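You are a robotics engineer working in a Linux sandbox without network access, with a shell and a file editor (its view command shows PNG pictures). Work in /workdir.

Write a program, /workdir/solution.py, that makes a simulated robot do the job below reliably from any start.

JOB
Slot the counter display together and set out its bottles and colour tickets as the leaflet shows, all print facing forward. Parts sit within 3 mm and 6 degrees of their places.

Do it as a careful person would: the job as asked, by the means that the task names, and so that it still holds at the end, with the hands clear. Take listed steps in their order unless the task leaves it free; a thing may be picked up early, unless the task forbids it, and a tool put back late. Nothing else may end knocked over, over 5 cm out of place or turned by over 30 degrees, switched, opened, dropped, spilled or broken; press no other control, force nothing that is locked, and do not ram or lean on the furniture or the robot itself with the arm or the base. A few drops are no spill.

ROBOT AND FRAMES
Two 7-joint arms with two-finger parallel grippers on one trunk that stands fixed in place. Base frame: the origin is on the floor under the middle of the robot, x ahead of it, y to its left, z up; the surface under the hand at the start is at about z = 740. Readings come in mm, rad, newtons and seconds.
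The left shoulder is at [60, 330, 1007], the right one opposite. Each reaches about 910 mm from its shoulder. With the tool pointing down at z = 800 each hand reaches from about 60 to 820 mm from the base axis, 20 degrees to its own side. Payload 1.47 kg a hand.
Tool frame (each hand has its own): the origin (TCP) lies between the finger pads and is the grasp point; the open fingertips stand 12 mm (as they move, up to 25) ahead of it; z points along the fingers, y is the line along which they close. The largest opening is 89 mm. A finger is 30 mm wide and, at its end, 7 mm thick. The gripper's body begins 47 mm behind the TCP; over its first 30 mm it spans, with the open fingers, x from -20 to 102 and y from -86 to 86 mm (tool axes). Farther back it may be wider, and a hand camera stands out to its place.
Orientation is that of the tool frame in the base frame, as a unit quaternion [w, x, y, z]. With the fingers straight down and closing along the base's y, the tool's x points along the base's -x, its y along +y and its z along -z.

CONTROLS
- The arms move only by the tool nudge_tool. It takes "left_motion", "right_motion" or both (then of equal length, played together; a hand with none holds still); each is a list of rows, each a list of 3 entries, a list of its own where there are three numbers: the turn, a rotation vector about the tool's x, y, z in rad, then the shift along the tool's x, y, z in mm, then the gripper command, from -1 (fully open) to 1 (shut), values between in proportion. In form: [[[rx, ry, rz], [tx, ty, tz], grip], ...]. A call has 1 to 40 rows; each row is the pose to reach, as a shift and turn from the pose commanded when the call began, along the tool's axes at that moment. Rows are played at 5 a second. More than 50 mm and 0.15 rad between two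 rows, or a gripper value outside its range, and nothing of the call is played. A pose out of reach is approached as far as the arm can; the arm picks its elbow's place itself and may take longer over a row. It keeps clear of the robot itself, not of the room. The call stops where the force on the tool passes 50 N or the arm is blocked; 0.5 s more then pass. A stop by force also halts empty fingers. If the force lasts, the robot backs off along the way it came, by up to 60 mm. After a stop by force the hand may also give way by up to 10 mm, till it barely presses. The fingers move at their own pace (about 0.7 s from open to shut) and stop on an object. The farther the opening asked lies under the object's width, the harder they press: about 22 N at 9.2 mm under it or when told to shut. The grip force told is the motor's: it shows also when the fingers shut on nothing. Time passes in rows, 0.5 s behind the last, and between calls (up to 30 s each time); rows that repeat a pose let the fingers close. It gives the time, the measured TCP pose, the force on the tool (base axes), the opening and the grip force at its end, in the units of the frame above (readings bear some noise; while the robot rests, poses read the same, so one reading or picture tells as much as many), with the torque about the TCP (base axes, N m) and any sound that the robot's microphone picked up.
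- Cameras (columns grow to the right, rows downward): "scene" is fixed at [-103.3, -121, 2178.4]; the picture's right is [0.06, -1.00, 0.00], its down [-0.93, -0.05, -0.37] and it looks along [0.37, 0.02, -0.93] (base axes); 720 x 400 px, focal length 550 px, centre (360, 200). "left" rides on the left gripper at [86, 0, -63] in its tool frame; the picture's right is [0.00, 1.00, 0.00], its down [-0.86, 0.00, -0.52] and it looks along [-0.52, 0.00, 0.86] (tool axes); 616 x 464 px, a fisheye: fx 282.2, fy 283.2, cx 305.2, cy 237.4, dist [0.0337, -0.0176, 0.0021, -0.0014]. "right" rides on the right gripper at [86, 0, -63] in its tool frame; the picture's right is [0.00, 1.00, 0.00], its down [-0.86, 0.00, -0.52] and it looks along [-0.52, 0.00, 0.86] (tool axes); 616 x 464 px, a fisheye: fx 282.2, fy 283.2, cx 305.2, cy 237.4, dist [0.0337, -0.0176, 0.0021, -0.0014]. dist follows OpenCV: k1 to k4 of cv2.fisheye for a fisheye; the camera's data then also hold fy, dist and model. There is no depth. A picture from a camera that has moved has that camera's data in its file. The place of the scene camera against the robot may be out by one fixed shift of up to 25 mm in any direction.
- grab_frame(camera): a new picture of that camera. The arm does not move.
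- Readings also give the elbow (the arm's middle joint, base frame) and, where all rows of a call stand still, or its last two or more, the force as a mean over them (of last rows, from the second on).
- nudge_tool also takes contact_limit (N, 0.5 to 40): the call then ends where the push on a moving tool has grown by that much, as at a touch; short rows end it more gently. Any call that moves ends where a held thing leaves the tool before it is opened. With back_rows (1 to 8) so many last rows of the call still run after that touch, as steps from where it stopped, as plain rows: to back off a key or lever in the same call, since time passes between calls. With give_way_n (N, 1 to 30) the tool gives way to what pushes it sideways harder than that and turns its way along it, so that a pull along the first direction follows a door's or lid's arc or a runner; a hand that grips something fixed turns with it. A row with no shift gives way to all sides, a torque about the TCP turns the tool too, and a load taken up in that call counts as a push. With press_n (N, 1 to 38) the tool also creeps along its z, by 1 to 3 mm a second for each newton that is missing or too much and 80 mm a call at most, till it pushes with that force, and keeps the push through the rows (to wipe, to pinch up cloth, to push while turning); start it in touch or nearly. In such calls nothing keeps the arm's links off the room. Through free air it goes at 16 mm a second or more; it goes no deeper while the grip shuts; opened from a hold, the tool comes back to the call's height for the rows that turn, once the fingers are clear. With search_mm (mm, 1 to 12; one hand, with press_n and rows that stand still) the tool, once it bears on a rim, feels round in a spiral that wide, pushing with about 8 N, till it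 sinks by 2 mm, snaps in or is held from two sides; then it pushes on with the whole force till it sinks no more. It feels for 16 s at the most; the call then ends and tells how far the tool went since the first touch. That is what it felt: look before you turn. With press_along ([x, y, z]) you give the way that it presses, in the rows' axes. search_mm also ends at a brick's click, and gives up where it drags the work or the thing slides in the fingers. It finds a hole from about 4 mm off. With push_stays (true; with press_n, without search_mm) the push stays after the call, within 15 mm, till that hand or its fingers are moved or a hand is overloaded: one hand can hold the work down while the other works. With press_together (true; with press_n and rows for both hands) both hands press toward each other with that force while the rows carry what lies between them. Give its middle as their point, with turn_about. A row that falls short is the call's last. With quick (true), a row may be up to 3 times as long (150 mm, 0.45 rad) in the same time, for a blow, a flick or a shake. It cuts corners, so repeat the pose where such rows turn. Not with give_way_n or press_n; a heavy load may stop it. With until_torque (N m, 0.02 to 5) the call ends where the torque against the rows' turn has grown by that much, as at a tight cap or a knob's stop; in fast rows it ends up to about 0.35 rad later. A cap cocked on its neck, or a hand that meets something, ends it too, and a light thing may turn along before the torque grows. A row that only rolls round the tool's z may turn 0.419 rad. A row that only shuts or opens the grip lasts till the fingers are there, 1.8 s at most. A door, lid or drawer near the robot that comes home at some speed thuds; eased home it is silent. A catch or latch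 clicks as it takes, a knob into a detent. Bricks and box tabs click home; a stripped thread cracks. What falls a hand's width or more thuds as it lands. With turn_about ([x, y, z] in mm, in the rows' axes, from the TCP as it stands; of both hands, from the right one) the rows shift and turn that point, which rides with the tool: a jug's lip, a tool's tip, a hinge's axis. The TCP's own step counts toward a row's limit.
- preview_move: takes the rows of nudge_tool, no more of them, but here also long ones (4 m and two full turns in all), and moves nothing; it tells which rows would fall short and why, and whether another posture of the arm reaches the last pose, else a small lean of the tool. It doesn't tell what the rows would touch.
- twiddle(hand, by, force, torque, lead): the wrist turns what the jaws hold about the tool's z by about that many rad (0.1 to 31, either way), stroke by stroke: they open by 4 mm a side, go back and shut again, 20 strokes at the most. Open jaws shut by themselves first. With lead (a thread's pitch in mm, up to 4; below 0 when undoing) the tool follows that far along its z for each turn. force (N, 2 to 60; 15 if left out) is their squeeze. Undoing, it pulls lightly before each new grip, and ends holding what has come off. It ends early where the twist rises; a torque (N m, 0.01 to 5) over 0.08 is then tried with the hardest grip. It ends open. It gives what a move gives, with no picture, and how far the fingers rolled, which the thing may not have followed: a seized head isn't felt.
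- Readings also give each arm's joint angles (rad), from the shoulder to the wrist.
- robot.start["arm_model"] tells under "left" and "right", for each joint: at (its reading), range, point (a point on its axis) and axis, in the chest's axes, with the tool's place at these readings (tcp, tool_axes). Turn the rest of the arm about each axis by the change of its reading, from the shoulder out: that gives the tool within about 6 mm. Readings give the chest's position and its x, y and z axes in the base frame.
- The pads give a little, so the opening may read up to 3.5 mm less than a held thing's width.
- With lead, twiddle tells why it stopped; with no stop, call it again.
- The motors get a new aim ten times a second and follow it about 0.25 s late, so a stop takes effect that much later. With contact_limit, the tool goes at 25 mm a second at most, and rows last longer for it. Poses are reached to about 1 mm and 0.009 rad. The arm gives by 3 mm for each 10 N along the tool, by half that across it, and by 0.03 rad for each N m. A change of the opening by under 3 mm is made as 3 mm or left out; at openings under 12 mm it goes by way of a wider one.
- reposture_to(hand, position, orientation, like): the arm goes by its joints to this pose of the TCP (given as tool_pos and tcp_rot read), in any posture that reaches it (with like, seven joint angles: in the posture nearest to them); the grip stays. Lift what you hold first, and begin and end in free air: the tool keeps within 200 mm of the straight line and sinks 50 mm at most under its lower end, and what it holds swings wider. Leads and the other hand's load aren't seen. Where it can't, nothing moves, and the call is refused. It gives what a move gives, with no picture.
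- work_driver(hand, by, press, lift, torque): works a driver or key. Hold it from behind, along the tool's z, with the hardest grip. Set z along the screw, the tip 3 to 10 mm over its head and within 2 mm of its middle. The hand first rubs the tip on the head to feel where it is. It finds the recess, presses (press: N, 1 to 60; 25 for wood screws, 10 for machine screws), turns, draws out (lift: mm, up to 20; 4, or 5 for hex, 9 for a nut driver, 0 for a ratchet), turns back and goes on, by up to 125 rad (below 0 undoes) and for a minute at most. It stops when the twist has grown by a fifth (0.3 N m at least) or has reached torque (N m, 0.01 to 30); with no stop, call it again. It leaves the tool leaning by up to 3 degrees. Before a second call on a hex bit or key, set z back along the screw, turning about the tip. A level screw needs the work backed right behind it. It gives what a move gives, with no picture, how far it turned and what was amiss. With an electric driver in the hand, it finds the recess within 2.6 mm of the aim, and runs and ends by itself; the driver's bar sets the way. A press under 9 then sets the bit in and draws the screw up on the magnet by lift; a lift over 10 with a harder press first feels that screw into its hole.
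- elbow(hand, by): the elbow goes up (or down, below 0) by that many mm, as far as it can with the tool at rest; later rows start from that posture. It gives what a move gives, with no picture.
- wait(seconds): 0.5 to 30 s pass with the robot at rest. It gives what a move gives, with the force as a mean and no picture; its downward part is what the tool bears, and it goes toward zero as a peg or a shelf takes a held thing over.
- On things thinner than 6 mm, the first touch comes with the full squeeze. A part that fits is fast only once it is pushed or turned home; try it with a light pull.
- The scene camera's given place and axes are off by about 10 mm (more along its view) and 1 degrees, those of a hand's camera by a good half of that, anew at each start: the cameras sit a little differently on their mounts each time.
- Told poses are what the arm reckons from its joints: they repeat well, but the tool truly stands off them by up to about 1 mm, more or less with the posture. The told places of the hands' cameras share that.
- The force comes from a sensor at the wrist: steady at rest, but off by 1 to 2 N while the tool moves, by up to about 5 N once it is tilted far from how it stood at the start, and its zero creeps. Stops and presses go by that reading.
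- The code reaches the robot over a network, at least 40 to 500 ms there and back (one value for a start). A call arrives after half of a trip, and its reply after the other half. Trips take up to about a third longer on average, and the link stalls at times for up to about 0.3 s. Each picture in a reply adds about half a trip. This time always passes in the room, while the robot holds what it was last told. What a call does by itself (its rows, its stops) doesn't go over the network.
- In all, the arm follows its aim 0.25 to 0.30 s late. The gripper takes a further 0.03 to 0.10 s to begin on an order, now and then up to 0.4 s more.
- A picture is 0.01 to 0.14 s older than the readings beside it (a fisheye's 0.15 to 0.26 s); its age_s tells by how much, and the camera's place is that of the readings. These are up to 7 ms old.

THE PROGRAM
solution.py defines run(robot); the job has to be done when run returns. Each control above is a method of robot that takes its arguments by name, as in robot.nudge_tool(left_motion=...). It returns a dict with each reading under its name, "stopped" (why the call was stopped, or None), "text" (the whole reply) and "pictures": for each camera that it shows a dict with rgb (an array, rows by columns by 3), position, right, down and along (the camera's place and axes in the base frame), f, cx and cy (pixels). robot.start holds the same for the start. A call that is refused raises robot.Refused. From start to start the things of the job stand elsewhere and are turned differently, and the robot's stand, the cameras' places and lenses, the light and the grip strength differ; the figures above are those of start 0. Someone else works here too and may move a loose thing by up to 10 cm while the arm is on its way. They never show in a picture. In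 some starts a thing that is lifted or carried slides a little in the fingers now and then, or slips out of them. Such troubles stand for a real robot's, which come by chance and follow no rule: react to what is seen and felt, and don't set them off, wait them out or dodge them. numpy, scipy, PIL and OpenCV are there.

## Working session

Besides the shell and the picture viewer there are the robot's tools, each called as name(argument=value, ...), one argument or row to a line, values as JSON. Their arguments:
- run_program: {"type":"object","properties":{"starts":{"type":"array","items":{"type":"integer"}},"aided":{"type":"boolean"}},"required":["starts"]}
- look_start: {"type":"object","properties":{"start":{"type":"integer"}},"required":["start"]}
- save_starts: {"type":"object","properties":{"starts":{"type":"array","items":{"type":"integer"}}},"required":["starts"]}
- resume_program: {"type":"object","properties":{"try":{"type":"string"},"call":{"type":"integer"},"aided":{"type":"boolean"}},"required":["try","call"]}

Start 0 reads:
clock: 0.0
left_tool_pos: [501.6, 87.0, 1052.5]
left_tcp_rot: [0.0, -0.001, 1.0, 0.0]
left_wrist_force: [0.0, 0.0, 0.0]
left_ft_torque: [0.0, 0.0, 0.0]
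left_opening: 88.8
left_finger_force: 0.0
left_joint angles: [0.122, 0.093, 0.403, 1.695, -0.037, 1.363, -2.609]
left_elbow: [131.8, 300.9, 1294.1]
right_tool_pos: [407.5, -219.0, 1036.4]
right_tcp_rot: [0.001, 0.0, 1.0, 0.0]
right_wrist_force: [0.0, 0.0, 0.0]
right_ft_torque: [0.0, 0.0, 0.0]
right_opening: 88.8
right_finger_force: 0.1
right_joint angles: [1.368, -0.63, -0.815, 2.201, -0.449, 1.421, -2.41]
right_elbow: [69.0, -478.1, 1265.0]
chest position: [-0.1, -0.1, 1007.2]
chest axes: [[1.0, 0.0004, 0.0], [-0.0004, 1.0, 0.0], [0.0, 0.0, 1.0]]
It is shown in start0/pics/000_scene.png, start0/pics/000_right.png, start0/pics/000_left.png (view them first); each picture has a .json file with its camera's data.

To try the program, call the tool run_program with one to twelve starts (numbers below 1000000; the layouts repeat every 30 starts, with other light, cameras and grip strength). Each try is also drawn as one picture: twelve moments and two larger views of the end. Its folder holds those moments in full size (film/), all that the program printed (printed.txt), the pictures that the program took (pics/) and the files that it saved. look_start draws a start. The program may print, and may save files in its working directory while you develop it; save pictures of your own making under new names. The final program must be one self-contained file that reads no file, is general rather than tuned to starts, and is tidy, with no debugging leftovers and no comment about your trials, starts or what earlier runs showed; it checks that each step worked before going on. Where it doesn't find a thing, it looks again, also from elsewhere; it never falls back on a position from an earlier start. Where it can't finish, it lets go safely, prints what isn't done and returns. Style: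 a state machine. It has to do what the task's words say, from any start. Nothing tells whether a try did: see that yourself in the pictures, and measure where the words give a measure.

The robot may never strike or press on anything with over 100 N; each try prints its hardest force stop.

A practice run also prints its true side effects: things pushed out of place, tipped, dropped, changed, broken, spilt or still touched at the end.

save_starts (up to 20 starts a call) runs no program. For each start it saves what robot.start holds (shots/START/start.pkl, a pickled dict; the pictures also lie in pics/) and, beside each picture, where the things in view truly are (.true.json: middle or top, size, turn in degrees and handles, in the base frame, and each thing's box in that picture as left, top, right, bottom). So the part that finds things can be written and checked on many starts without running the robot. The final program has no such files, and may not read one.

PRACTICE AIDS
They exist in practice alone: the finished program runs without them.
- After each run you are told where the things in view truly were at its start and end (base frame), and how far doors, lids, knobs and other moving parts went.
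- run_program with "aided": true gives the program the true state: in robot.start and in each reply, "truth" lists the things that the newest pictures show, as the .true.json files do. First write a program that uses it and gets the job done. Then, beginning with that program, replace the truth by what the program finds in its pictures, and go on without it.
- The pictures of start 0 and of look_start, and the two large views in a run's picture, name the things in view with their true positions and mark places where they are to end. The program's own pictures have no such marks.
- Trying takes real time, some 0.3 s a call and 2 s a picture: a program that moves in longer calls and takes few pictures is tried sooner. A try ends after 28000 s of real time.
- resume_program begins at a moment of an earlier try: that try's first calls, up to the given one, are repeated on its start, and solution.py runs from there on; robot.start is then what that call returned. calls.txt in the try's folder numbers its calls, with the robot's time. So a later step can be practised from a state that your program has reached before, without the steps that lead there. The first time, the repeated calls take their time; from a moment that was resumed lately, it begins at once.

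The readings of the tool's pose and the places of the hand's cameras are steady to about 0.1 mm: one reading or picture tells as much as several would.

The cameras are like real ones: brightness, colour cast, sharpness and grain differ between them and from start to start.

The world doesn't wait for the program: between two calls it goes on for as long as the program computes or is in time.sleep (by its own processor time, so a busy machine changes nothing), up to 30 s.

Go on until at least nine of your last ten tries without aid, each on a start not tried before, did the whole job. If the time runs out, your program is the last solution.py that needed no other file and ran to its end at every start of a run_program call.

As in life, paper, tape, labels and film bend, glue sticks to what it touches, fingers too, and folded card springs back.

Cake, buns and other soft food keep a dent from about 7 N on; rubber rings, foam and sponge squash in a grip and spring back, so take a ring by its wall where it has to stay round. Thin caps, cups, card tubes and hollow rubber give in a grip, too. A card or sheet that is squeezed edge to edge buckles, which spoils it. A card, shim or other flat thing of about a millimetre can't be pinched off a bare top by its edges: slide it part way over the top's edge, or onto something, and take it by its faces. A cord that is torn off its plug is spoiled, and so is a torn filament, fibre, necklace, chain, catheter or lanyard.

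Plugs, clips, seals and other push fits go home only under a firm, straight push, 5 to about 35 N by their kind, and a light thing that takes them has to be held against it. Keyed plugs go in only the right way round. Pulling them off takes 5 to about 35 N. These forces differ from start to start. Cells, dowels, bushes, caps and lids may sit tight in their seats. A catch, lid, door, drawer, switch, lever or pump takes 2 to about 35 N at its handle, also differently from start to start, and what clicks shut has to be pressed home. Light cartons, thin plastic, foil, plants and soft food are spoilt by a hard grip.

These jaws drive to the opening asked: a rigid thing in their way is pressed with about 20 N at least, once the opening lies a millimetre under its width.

```bash
cd /workdir; ls -laR . | head -50; cat start0/pics/*.json
```

```text
.:
total 16
drwxr-xr-x  4 agent agent 4096 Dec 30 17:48 .
drwxr-xr-x 22 root  root  4096 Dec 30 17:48 ..
drwxr-xr-x  2 agent agent 4096 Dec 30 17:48 pics
drwxr-xr-x  3 agent agent 4096 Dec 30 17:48 start0

./pics:
total 8
drwxr-xr-x 2 agent agent 4096 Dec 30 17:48 .
drwxr-xr-x 4 agent agent 4096 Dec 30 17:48 ..

./start0:
total 12
drwxr-xr-x 3 agent agent 4096 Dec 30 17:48 .
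drwxr-xr-x 4 agent agent 4096 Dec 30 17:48 ..
drwxr-xr-x 2 agent agent 4096 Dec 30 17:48 pics

./start0/pics:
total 1264
drwxr-xr-x 2 agent agent   4096 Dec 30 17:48 .
drwxr-xr-x 3 agent agent   4096 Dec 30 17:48 ..
-rw-r--r-- 1 agent agent    270 Jan  1  1970 000_left.json
-rw-r--r-- 1 agent agent 371474 Jan  1  1970 000_left.png
-rw-r--r-- 1 agent agent    271 Jan  1  1970 000_right.json
-rw-r--r-- 1 agent agent 458081 Jan  1  1970 000_right.png
-rw-r--r-- 1 agent agent    197 Jan  1  1970 000_scene.json
-rw-r--r-- 1 agent agent 438806 Jan  1  1970 000_scene.png
{"position": [415.0, 86.5, 1115.7], "right": [-0.0007, 1.0, 0.0026], "down": [0.8564, -0.0008, 0.5162], "along": [0.5162, 0.0026, -0.8564], "f": 282.2, "cx": 305.2, "cy": 237.4, "fy": 283.2, "dist": [0.0337, -0.0176, 0.0021, -0.0014], "model": "fisheye", "age_s": 0.219}{"position": [320.6, -219.3, 1099.1], "right": [-0.0005, 1.0, 0.0015], "down": [0.8557, -0.0005, 0.5174], "along": [0.5174, 0.0015, -0.8557], "f": 282.2, "cx": 305.2, "cy": 237.4, "fy": 283.2, "dist": [0.0337, -0.0176, 0.0021, -0.0014], "model": "fisheye", "age_s": 0.21}{"position": [-103.3, -121.0, 2178.4], "right": [0.0559, -0.9984, 0.0], "down": [-0.9269, -0.0519, -0.3716], "along": [0.371, 0.0208, -0.9284], "f": 549.5, "cx": 360.0, "cy": 200.0, "age_s": 0.034}
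```

View /workdir/start0/pics/000_scene.png

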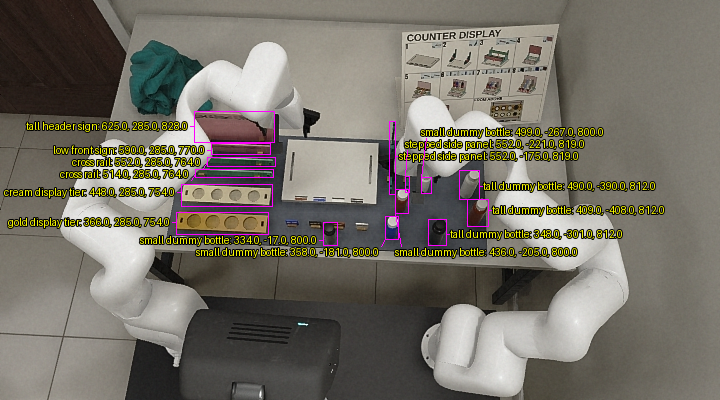

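View /workdir/start0/pics/000_right.png

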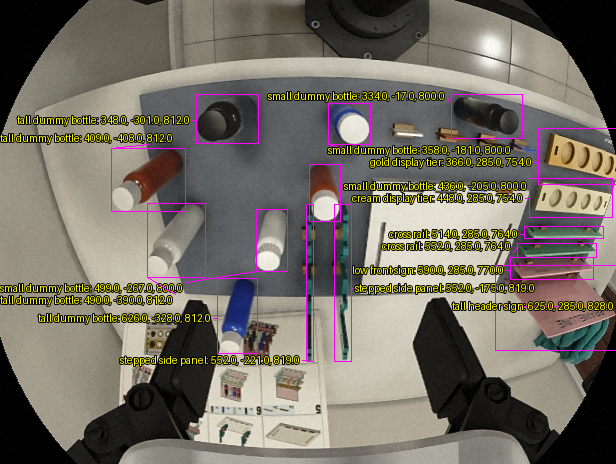

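View /workdir/start0/pics/000_left.png

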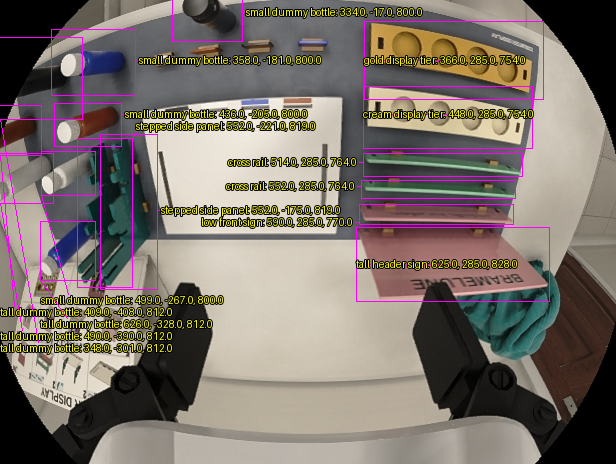

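save_starts(
  starts=[0,1,2,3,4,5,6,7,8,9,10,11,12,13,14,15,16,17,18,19],
)

```text
shots/0: start.pkl, pics/000_scene.true.json, pics/000_right.true.json, pics/000_left.true.json
shots/1: start.pkl, pics/000_scene.true.json, pics/000_right.true.json, pics/000_left.true.json
shots/2: start.pkl, pics/000_scene.true.json, pics/000_right.true.json, pics/000_left.true.json
shots/3: start.pkl, pics/000_scene.true.json, pics/000_right.true.json, pics/000_left.true.json
shots/4: start.pkl, pics/000_scene.true.json, pics/000_right.true.json, pics/000_left.true.json
shots/5: start.pkl, pics/000_scene.true.json, pics/000_right.true.json, pics/000_left.true.json
shots/6: start.pkl, pics/000_scene.true.json, pics/000_right.true.json, pics/000_left.true.json
shots/7: start.pkl, pics/000_scene.true.json, pics/000_right.true.json, pics/000_left.true.json
shots/8: start.pkl, pics/000_scene.true.json, pics/000_right.true.json, pics/000_left.true.json
shots/9: start.pkl, pics/000_scene.true.json, pics/000_right.true.json, pics/000_left.true.json
shots/10: start.pkl, pics/000_scene.true.json, pics/000_right.true.json, pics/000_left.true.json
shots/11: start.pkl, pics/000_scene.true.json, pics/000_right.true.json, pics/000_left.true.json
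shots/12: start.pkl, pics/000_scene.true.json, pics/000_right.true.json, pics/000_left.true.json
shots/13: start.pkl, pics/000_scene.true.json, pics/000_right.true.json, pics/000_left.true.json
shots/14: start.pkl, pics/000_scene.true.json, pics/000_right.true.json, pics/000_left.true.json
shots/15: start.pkl, pics/000_scene.true.json, pics/000_right.true.json, pics/000_left.true.json
shots/16: start.pkl, pics/000_scene.true.json, pics/000_right.true.json, pics/000_left.true.json
shots/17: start.pkl, pics/000_scene.true.json, pics/000_right.true.json, pics/000_left.true.json
shots/18: start.pkl, pics/000_scene.true.json, pics/000_right.true.json, pics/000_left.true.json
shots/19: start.pkl, pics/000_scene.true.json, pics/000_right.true.json, pics/000_left.true.json
```

```bash
cd /workdir; ls -R shots | head -40; nproc; free -g; python3 -c "import cv2,numpy,scipy,sys;print(cv2.__version__,numpy.__version__,scipy.__version__,sys.version)"; pip list 2>/dev/null | head -50
```

```text
shots:
0
1
10
11
12
13
14
15
16
17
18
19
2
3
4
5
6
7
8
9

shots/0:
pics
start.pkl

shots/0/pics:
000_left.json
000_left.png
000_left.true.json
000_right.json
000_right.png
000_right.true.json
000_scene.json
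000_scene.png
000_scene.true.json

shots/1:
pics
start.pkl
2
               total        used        free      shared  buff/cache   available
Mem:               3           0           3           0           0           3
Swap:              0           0           0
4.12.0 2.3.5 1.16.1 3.13.15 (main, Aug  5 2026, 12:25:43) [GCC 15.3.0]
```

save_starts(
  starts=[20,21,22,23,24,25,26,27,28,29],
)

```text
shots/20: start.pkl, pics/000_scene.true.json, pics/000_right.true.json, pics/000_left.true.json
shots/21: start.pkl, pics/000_scene.true.json, pics/000_right.true.json, pics/000_left.true.json
shots/22: start.pkl, pics/000_scene.true.json, pics/000_right.true.json, pics/000_left.true.json
shots/23: start.pkl, pics/000_scene.true.json, pics/000_right.true.json, pics/000_left.true.json
shots/24: start.pkl, pics/000_scene.true.json, pics/000_right.true.json, pics/000_left.true.json
shots/25: start.pkl, pics/000_scene.true.json, pics/000_right.true.json, pics/000_left.true.json
shots/26: start.pkl, pics/000_scene.true.json, pics/000_right.true.json, pics/000_left.true.json
shots/27: start.pkl, pics/000_scene.true.json, pics/000_right.true.json, pics/000_left.true.json
shots/28: start.pkl, pics/000_scene.true.json, pics/000_right.true.json, pics/000_left.true.json
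shots/29: start.pkl, pics/000_scene.true.json, pics/000_right.true.json, pics/000_left.true.json
```

```bash
cd /workdir; cat shots/0/pics/*.true.json; echo; python3 -c "
import pickle
s=pickle.load(open('shots/0/start.pkl','rb'))
for k,v in s.items():
    if k=='pictures':
        for c,p in v.items(): print(c,{a:(b if a!='rgb' else b.shape) for a,b in p.items()})
    else: print(k,v)
"
```

```text
{"time_s": 0.0, "things": [{"name": "stepped side panel", "centre": [552.0, -175.0, 819.0], "size": [6.0, 160.0, 142.0], "yaw": -90.0, "tilt": 0, "foot_top_z": [748.0, 890.0], "box": [100, 134, 157, 289]}, {"name": "stepped side panel", "centre": [552.0, -221.0, 819.0], "size": [6.0, 160.0, 142.0], "yaw": -90.0, "tilt": 0, "foot_top_z": [748.0, 890.0], "box": [77, 138, 132, 287]}, {"name": "tall header sign", "centre": [625.0, 285.0, 828.0], "size": [248.0, 4.0, 160.0], "yaw": -90.0, "tilt": 2, "foot_top_z": [748.0, 908.0], "box": [356, 227, 549, 301]}, {"name": "low front sign", "centre": [590.0, 285.0, 770.0], "size": [248.0, 4.0, 44.0], "yaw": -90.0, "tilt": 0, "foot_top_z": [748.0, 792.0], "box": [359, 204, 513, 224]}, {"name": "cross rail", "centre": [552.0, 285.0, 764.0], "size": [248.0, 4.0, 32.0], "yaw": -90.0, "tilt": 0, "foot_top_z": [748.0, 779.0], "box": [361, 180, 515, 198]}, {"name": "cross rail", "centre": [514.0, 285.0, 764.0], "size": [248.0, 4.0, 32.0], "yaw": -90.0, "tilt": 0, "foot_top_z": [748.0, 779.0], "box": [363, 153, 522, 176]}, {"name": "cream display tier", "centre": [448.0, 285.0, 754.0], "size": [248.0, 50.0, 12.0], "yaw": -90.0, "tilt": 0, "foot_top_z": [748.0, 760.0], "box": [363, 86, 532, 148]}, {"name": "small dummy bottle", "centre": [436.0, -205.0, 800.0], "size": [32.0, 32.0, 104.0], "yaw": 144.0, "tilt": 0, "foot_top_z": [748.0, 852.0],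 "box": [54, 103, 121, 146]}, {"name": "small dummy bottle", "centre": [358.0, -181.0, 800.0], "size": [32.0, 32.0, 104.0], "yaw": -90.0, "tilt": 0, "foot_top_z": [748.0, 852.0], "box": [51, 29, 135, 95]}, {"name": "small dummy bottle", "centre": [499.0, -267.0, 800.0], "size": [32.0, 32.0, 104.0], "yaw": 12.0, "tilt": 0, "foot_top_z": [748.0, 852.0], "box": [41, 151, 95, 195]}, {"name": "small dummy bottle", "centre": [334.0, -17.0, 800.0], "size": [32.0, 32.0, 104.0], "yaw": 128.0, "tilt": 0, "foot_top_z": [748.0, 852.0], "box": [172, -16, 242, 41]}, {"name": "gold display tier", "centre": [366.0, 285.0, 754.0], "size": [248.0, 50.0, 12.0], "yaw": -90.0, "tilt": 0, "foot_top_z": [748.0, 760.0], "box": [364, 21, 543, 99]}, {"name": "tall dummy bottle", "centre": [409.0, -408.0, 812.0], "size": [37.0, 37.0, 127.0], "yaw": -12.0, "tilt": 0, "foot_top_z": [748.0, 875.0], "box": [-13, 105, 41, 155]}, {"name": "tall dummy bottle", "centre": [626.0, -328.0, 812.0], "size": [37.0, 37.0, 127.0], "yaw": -16.0, "tilt": 0, "foot_top_z": [748.0, 875.0], "box": [40, 221, 95, 280]}, {"name": "tall dummy bottle", "centre": [490.0, -390.0, 812.0], "size": [37.0, 37.0, 127.0], "yaw": 96.0, "tilt": 0, "foot_top_z": [748.0, 875.0], "box": [-9, 153, 53, 203]}, {"name": "tall dummy bottle", "centre": [348.0, -301.0, 812.0], "size": [37.0, 37.0, 127.0], "yaw": -115.0, "tilt": 0, "foot_top_z": [748.0, 875.0], "box": [-5, 37, 82, 119]}]}{"time_s": 0.0, "things": [{"name": "stepped side panel", "centre": [552.0, -175.0, 819.0], "size": [6.0, 160.0, 142.0], "yaw": -90.0, "tilt": 0, "foot_top_z": [748.0, 890.0], "box": [334, 204, 351, 361]}, {"name": "stepped side panel", "centre": [552.0, -221.0, 819.0], "size": [6.0, 160.0, 142.0], "yaw": -90.0, "tilt": 0, "foot_top_z": [748.0, 890.0], "box": [306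, 204, 313, 361]}, {"name": "tall header sign", "centre": [625.0, 285.0, 828.0], "size": [248.0, 4.0, 160.0], "yaw": -90.0, "tilt": 2, "foot_top_z": [748.0, 908.0], "box": [495, 265, 620, 350]}, {"name": "low front sign", "centre": [590.0, 285.0, 770.0], "size": [248.0, 4.0, 44.0], "yaw": -90.0, "tilt": 0, "foot_top_z": [748.0, 792.0], "box": [510, 257, 593, 279]}, {"name": "cross rail", "centre": [552.0, 285.0, 764.0], "size": [248.0, 4.0, 32.0], "yaw": -90.0, "tilt": 0, "foot_top_z": [748.0, 779.0], "box": [517, 243, 596, 257]}, {"name": "cross rail", "centre": [514.0, 285.0, 764.0], "size": [248.0, 4.0, 32.0], "yaw": -90.0, "tilt": 0, "foot_top_z": [748.0, 779.0], "box": [524, 226, 603, 238]}, {"name": "cream display tier", "centre": [448.0, 285.0, 754.0], "size": [248.0, 50.0, 12.0], "yaw": -90.0, "tilt": 0, "foot_top_z": [748.0, 760.0], "box": [529, 178, 612, 217]}, {"name": "small dummy bottle", "centre": [436.0, -205.0, 800.0], "size": [32.0, 32.0, 104.0], "yaw": 144.0, "tilt": 0, "foot_top_z": [748.0, 852.0], "box": [309, 164, 340, 221]}, {"name": "small dummy bottle", "centre": [358.0, -181.0, 800.0], "size": [32.0, 32.0, 104.0], "yaw": -90.0, "tilt": 0, "foot_top_z": [748.0, 852.0], "box": [328, 103, 370, 144]}, {"name": "small dummy bottle", "centre": [499.0, -267.0, 800.0], "size": [32.0, 32.0, 104.0], "yaw": 12.0, "tilt": 0, "foot_top_z": [748.0, 852.0], "box": [256, 209, 287, 271]}, {"name": "small dummy bottle", "centre": [334.0, -17.0, 800.0], "size": [32.0, 32.0, 104.0], "yaw": 128.0, "tilt": 0, "foot_top_z": [748.0, 852.0], "box": [451, 94, 522, 138]}, {"name": "gold display tier", "centre": [366.0, 285.0, 754.0], "size": [248.0, 50.0, 12.0], "yaw": -90.0, "tilt": 0, "foot_top_z": [748.0, 760.0], "box": [538, 128, 624, 184]}, {"name": "tall dummy bottle",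 "centre": [409.0, -408.0, 812.0], "size": [37.0, 37.0, 127.0], "yaw": -12.0, "tilt": 0, "foot_top_z": [748.0, 875.0], "box": [111, 148, 185, 211]}, {"name": "tall dummy bottle", "centre": [626.0, -328.0, 812.0], "size": [37.0, 37.0, 127.0], "yaw": -16.0, "tilt": 0, "foot_top_z": [748.0, 875.0], "box": [217, 278, 257, 353]}, {"name": "tall dummy bottle", "centre": [490.0, -390.0, 812.0], "size": [37.0, 37.0, 127.0], "yaw": 96.0, "tilt": 0, "foot_top_z": [748.0, 875.0], "box": [147, 203, 205, 277]}, {"name": "tall dummy bottle", "centre": [348.0, -301.0, 812.0], "size": [37.0, 37.0, 127.0], "yaw": -115.0, "tilt": 0, "foot_top_z": [748.0, 875.0], "box": [196, 94, 258, 143]}]}{"time_s": 0.0, "things": [{"name": "stepped side panel", "centre": [552.0, -175.0, 819.0], "size": [6.0, 160.0, 142.0], "yaw": -90.0, "tilt": 0, "foot_top_z": [748.0, 890.0], "box": [389, 121, 395, 194]}, {"name": "stepped side panel", "centre": [552.0, -221.0, 819.0], "size": [6.0, 160.0, 142.0], "yaw": -90.0, "tilt": 0, "foot_top_z": [748.0, 890.0], "box": [405, 176, 409, 192]}, {"name": "tall header sign", "centre": [625.0, 285.0, 828.0], "size": [248.0, 4.0, 160.0], "yaw": -90.0, "tilt": 2, "foot_top_z": [748.0, 908.0], "box": [194, 111, 274, 142]}, {"name": "low front sign", "centre": [590.0, 285.0, 770.0], "size": [248.0, 4.0, 44.0], "yaw": -90.0, "tilt": 0, "foot_top_z": [748.0, 792.0], "box": [211, 143, 270, 154]}, {"name": "cross rail", "centre": [552.0, 285.0, 764.0], "size": [248.0, 4.0, 32.0], "yaw": -90.0, "tilt": 0, "foot_top_z": [748.0, 779.0], "box": [207, 157, 275, 166]}, {"name": "cross rail", "centre": [514.0, 285.0, 764.0], "size": [248.0, 4.0, 32.0], "yaw": -90.0, "tilt": 0, "foot_top_z": [748.0, 779.0], "box": [195, 169, 273, 177]}, {"name": "cream display tier", "centre": [448.0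, 285.0, 754.0], "size": [248.0, 50.0, 12.0], "yaw": -90.0, "tilt": 0, "foot_top_z": [748.0, 760.0], "box": [181, 184, 272, 206]}, {"name": "small dummy bottle", "centre": [436.0, -205.0, 800.0], "size": [32.0, 32.0, 104.0], "yaw": 144.0, "tilt": 0, "foot_top_z": [748.0, 852.0], "box": [395, 189, 408, 213]}, {"name": "small dummy bottle", "centre": [358.0, -181.0, 800.0], "size": [32.0, 32.0, 104.0], "yaw": -90.0, "tilt": 0, "foot_top_z": [748.0, 852.0], "box": [385, 216, 398, 239]}, {"name": "small dummy bottle", "centre": [499.0, -267.0, 800.0], "size": [32.0, 32.0, 104.0], "yaw": 12.0, "tilt": 0, "foot_top_z": [748.0, 852.0], "box": [421, 177, 431, 193]}, {"name": "small dummy bottle", "centre": [334.0, -17.0, 800.0], "size": [32.0, 32.0, 104.0], "yaw": 128.0, "tilt": 0, "foot_top_z": [748.0, 852.0], "box": [323, 222, 337, 245]}, {"name": "gold display tier", "centre": [366.0, 285.0, 754.0], "size": [248.0, 50.0, 12.0], "yaw": -90.0, "tilt": 0, "foot_top_z": [748.0, 760.0], "box": [176, 212, 268, 234]}, {"name": "tall dummy bottle", "centre": [409.0, -408.0, 812.0], "size": [37.0, 37.0, 127.0], "yaw": -12.0, "tilt": 0, "foot_top_z": [748.0, 875.0], "box": [467, 199, 488, 226]}, {"name": "tall dummy bottle", "centre": [626.0, -328.0, 812.0], "size": [37.0, 37.0, 127.0], "yaw": -16.0, "tilt": 0, "foot_top_z": [748.0, 875.0]}, {"name": "tall dummy bottle", "centre": [490.0, -390.0, 812.0], "size": [37.0, 37.0, 127.0], "yaw": 96.0, "tilt": 0, "foot_top_z": [748.0, 875.0], "box": [459, 170, 479, 199]}, {"name": "tall dummy bottle", "centre": [348.0, -301.0, 812.0], "size": [37.0, 37.0, 127.0], "yaw": -115.0, "tilt": 0, "foot_top_z": [748.0, 875.0], "box": [428, 219, 446, 245]}]}
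stopped None
text clock: 0.0
left_tool_pos: [501.6, 87.0, 1052.5]
left_tcp_rot: [0.0, -0.001, 1.0, 0.0]
left_wrist_force: [0.0, 0.0, 0.0]
left_ft_torque: [0.0, 0.0, 0.0]
left_opening: 88.8
left_finger_force: 0.0
left_joint angles: [0.122, 0.093, 0.403, 1.695, -0.037, 1.363, -2.609]
left_elbow: [131.8, 300.9, 1294.1]
right_tool_pos: [407.5, -219.0, 1036.4]
right_tcp_rot: [0.001, 0.0, 1.0, 0.0]
right_wrist_force: [0.0, 0.0, 0.0]
right_ft_torque: [0.0, 0.0, 0.0]
right_opening: 88.8
right_finger_force: 0.1
right_joint angles: [1.368, -0.63, -0.815, 2.201, -0.449, 1.421, -2.41]
right_elbow: [69.0, -478.1, 1265.0]
chest position: [-0.1, -0.1, 1007.2]
chest axes: [[1.0, 0.0004, 0.0], [-0.0004, 1.0, 0.0], [0.0, 0.0, 1.0]]
clock 0.0
left_tool_pos [501.6, 87.0, 1052.5]
left_tcp_rot [0.0, -0.001, 1.0, 0.0]
left_wrist_force [0.0, 0.0, 0.0]
left_ft_torque [0.0, 0.0, 0.0]
left_opening 88.8
left_finger_force 0.0
left_joint angles [0.122, 0.093, 0.403, 1.695, -0.037, 1.363, -2.609]
left_elbow [131.8, 300.9, 1294.1]
right_tool_pos [407.5, -219.0, 1036.4]
right_tcp_rot [0.001, 0.0, 1.0, 0.0]
right_wrist_force [0.0, 0.0, 0.0]
right_ft_torque [0.0, 0.0, 0.0]
right_opening 88.8
right_finger_force 0.1
right_joint angles [1.368, -0.63, -0.815, 2.201, -0.449, 1.421, -2.41]
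right_elbow [69.0, -478.1, 1265.0]
chest position [-0.1, -0.1, 1007.2]
chest axes [[1.0, 0.0004, 0.0], [-0.0004, 1.0, 0.0], [0.0, 0.0, 1.0]]
scene {'position': array([-103.3, -121. , 2178.4]), 'right': array([ 0.0559, -0.9984,  0.    ]), 'down': array([-0.9269, -0.0519, -0.3716]), 'along': array([ 0.371 ,  0.0208, -0.9284]), 'f': 549.5, 'cx': 360.0, 'cy': 200.0, 'age_s': 0.034, 'rgb': (400, 720, 3)}
right {'position': array([ 320.6, -219.3, 1099.1]), 'right': array([-5.0e-04,  1.0e+00,  1.5e-03]), 'down': array([ 8.557e-01, -5.000e-04,  5.174e-01]), 'along': array([ 0.5174,  0.0015, -0.8557]), 'f': 282.2, 'cx': 305.2, 'cy': 237.4, 'fy': 283.2, 'dist': array([ 0.0337, -0.0176,  0.0021, -0.0014]), 'model': 'fisheye', 'age_s': 0.21, 'rgb': (464, 616, 3)}
left {'position': array([ 415. ,   86.5, 1115.7]), 'right': array([-7.0e-04,  1.0e+00,  2.6e-03]), 'down': array([ 8.564e-01, -8.000e-04,  5.162e-01]), 'along': array([ 0.5162,  0.0026, -0.8564]), 'f': 282.2, 'cx': 305.2, 'cy': 237.4, 'fy': 283.2, 'dist': array([ 0.0337, -0.0176,  0.0021, -0.0014]), 'model': 'fisheye', 'age_s': 0.219, 'rgb': (464, 616, 3)}
arm_model {'left': {'at': [0.12182, 0.0918, 0.403, 1.69489, -0.037, 1.36293, -2.61014], 'range': [[-3.05433, 3.05433], [-2.02458, 2.05949], [-3.05433, 3.05433], [-0.05236, 3.15905], [-3.05433, 3.05433], [-1.65806, 3.10669], [-3.05433, 3.05433]], 'point': [[60.0, 330.0, 0.0], [60.0, 330.0, 0.0], [86.6, 326.7, 291.8], [131.9, 300.5, 287.3], [436.1, 125.2, 292.3], [436.1, 125.2, 292.3], [501.6, 86.7, 195.2]], 'axis': [[0.0, 0.0, -1.0], [0.1215, 0.9926, 0.0], [-0.0909, 0.0111, -0.9958], [0.4994, 0.8656, -0.0359], [-0.8437, 0.4953, 0.2068], [0.5063, 0.8624, 0.0002], [0.0004, -0.0004, 1.0]], 'slides': [False, False, False, False, False, False, False], 'tcp': [501.6, 86.8, 45.4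], 'tool_axes': [[-1.0, -0.0006, 0.0004], [-0.0006, 1.0, 0.0004], [-0.0004, 0.0004, -1.0]]}, 'right': {'at': [1.36851, -0.62989, -0.81437, 2.20069, -0.44925, 1.42052, -2.4096], 'range': [[-3.05433, 3.05433], [-2.02458, 2.05949], [-3.05433, 3.05433], [-0.05236, 3.15905], [-3.05433, 3.05433], [-1.65806, 3.10669], [-3.05433, 3.05433]], 'point': [[60.0, -330.0, 0.0], [60.0, -330.0, 0.0], [25.3, -499.1, 236.8], [68.6, -478.2, 258.0], [350.7, -269.9, 275.9], [350.7, -269.9, 275.9], [407.3, -219.2, 179.0]], 'axis': [[0.0, 0.0, 1.0], [-0.9796, 0.2009, 0.0], [-0.1183, -0.5771, 0.808], [-0.5542, 0.7136, 0.4285], [0.7355, 0.6609, -0.1492], [-0.6685, 0.7437, -0.0011], [0.0011, -0.0005, -1.0]], 'slides': [False, False, False, False, False, False, False], 'tcp': [407.5, -219.2, 29.2], 'tool_axes': [[-1.0, -0.0001, -0.0011], [-0.0001, 1.0, -0.0005], [0.0011, -0.0005, -1.0]]}}
```

```bash
cd /workdir; mkdir -p w; python3 -c "
import cv2,numpy as np
for g in range(3):
    ims=[cv2.imread(f'shots/{i}/pics/000_scene.png') for i in range(g*10,g*10+10)]
    ims=[cv2.resize(im[0:300,100:620],None,fx=1.2,fy=1.2,interpolation=cv2.INTER_CUBIC) for im in ims]
    for k,im in enumerate(ims): cv2.putText(im,str(g*10+k),(5,25),0,1,(0,0,255),2)
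    ims+= [ims[0]*0]*2
    cv2.imwrite(f'w/sheet{g}.png',np.vstack([np.hstack(ims[r*3:r*3+3]) for r in range(4)]))
im=cv2.imread('shots/0/pics/000_scene.png')
cv2.imwrite('w/a.png',cv2.resize(im[10:140,385:570],None,fx=7,fy=7,interpolation=cv2.INTER_CUBIC))
"
```

```text
(no output)
```

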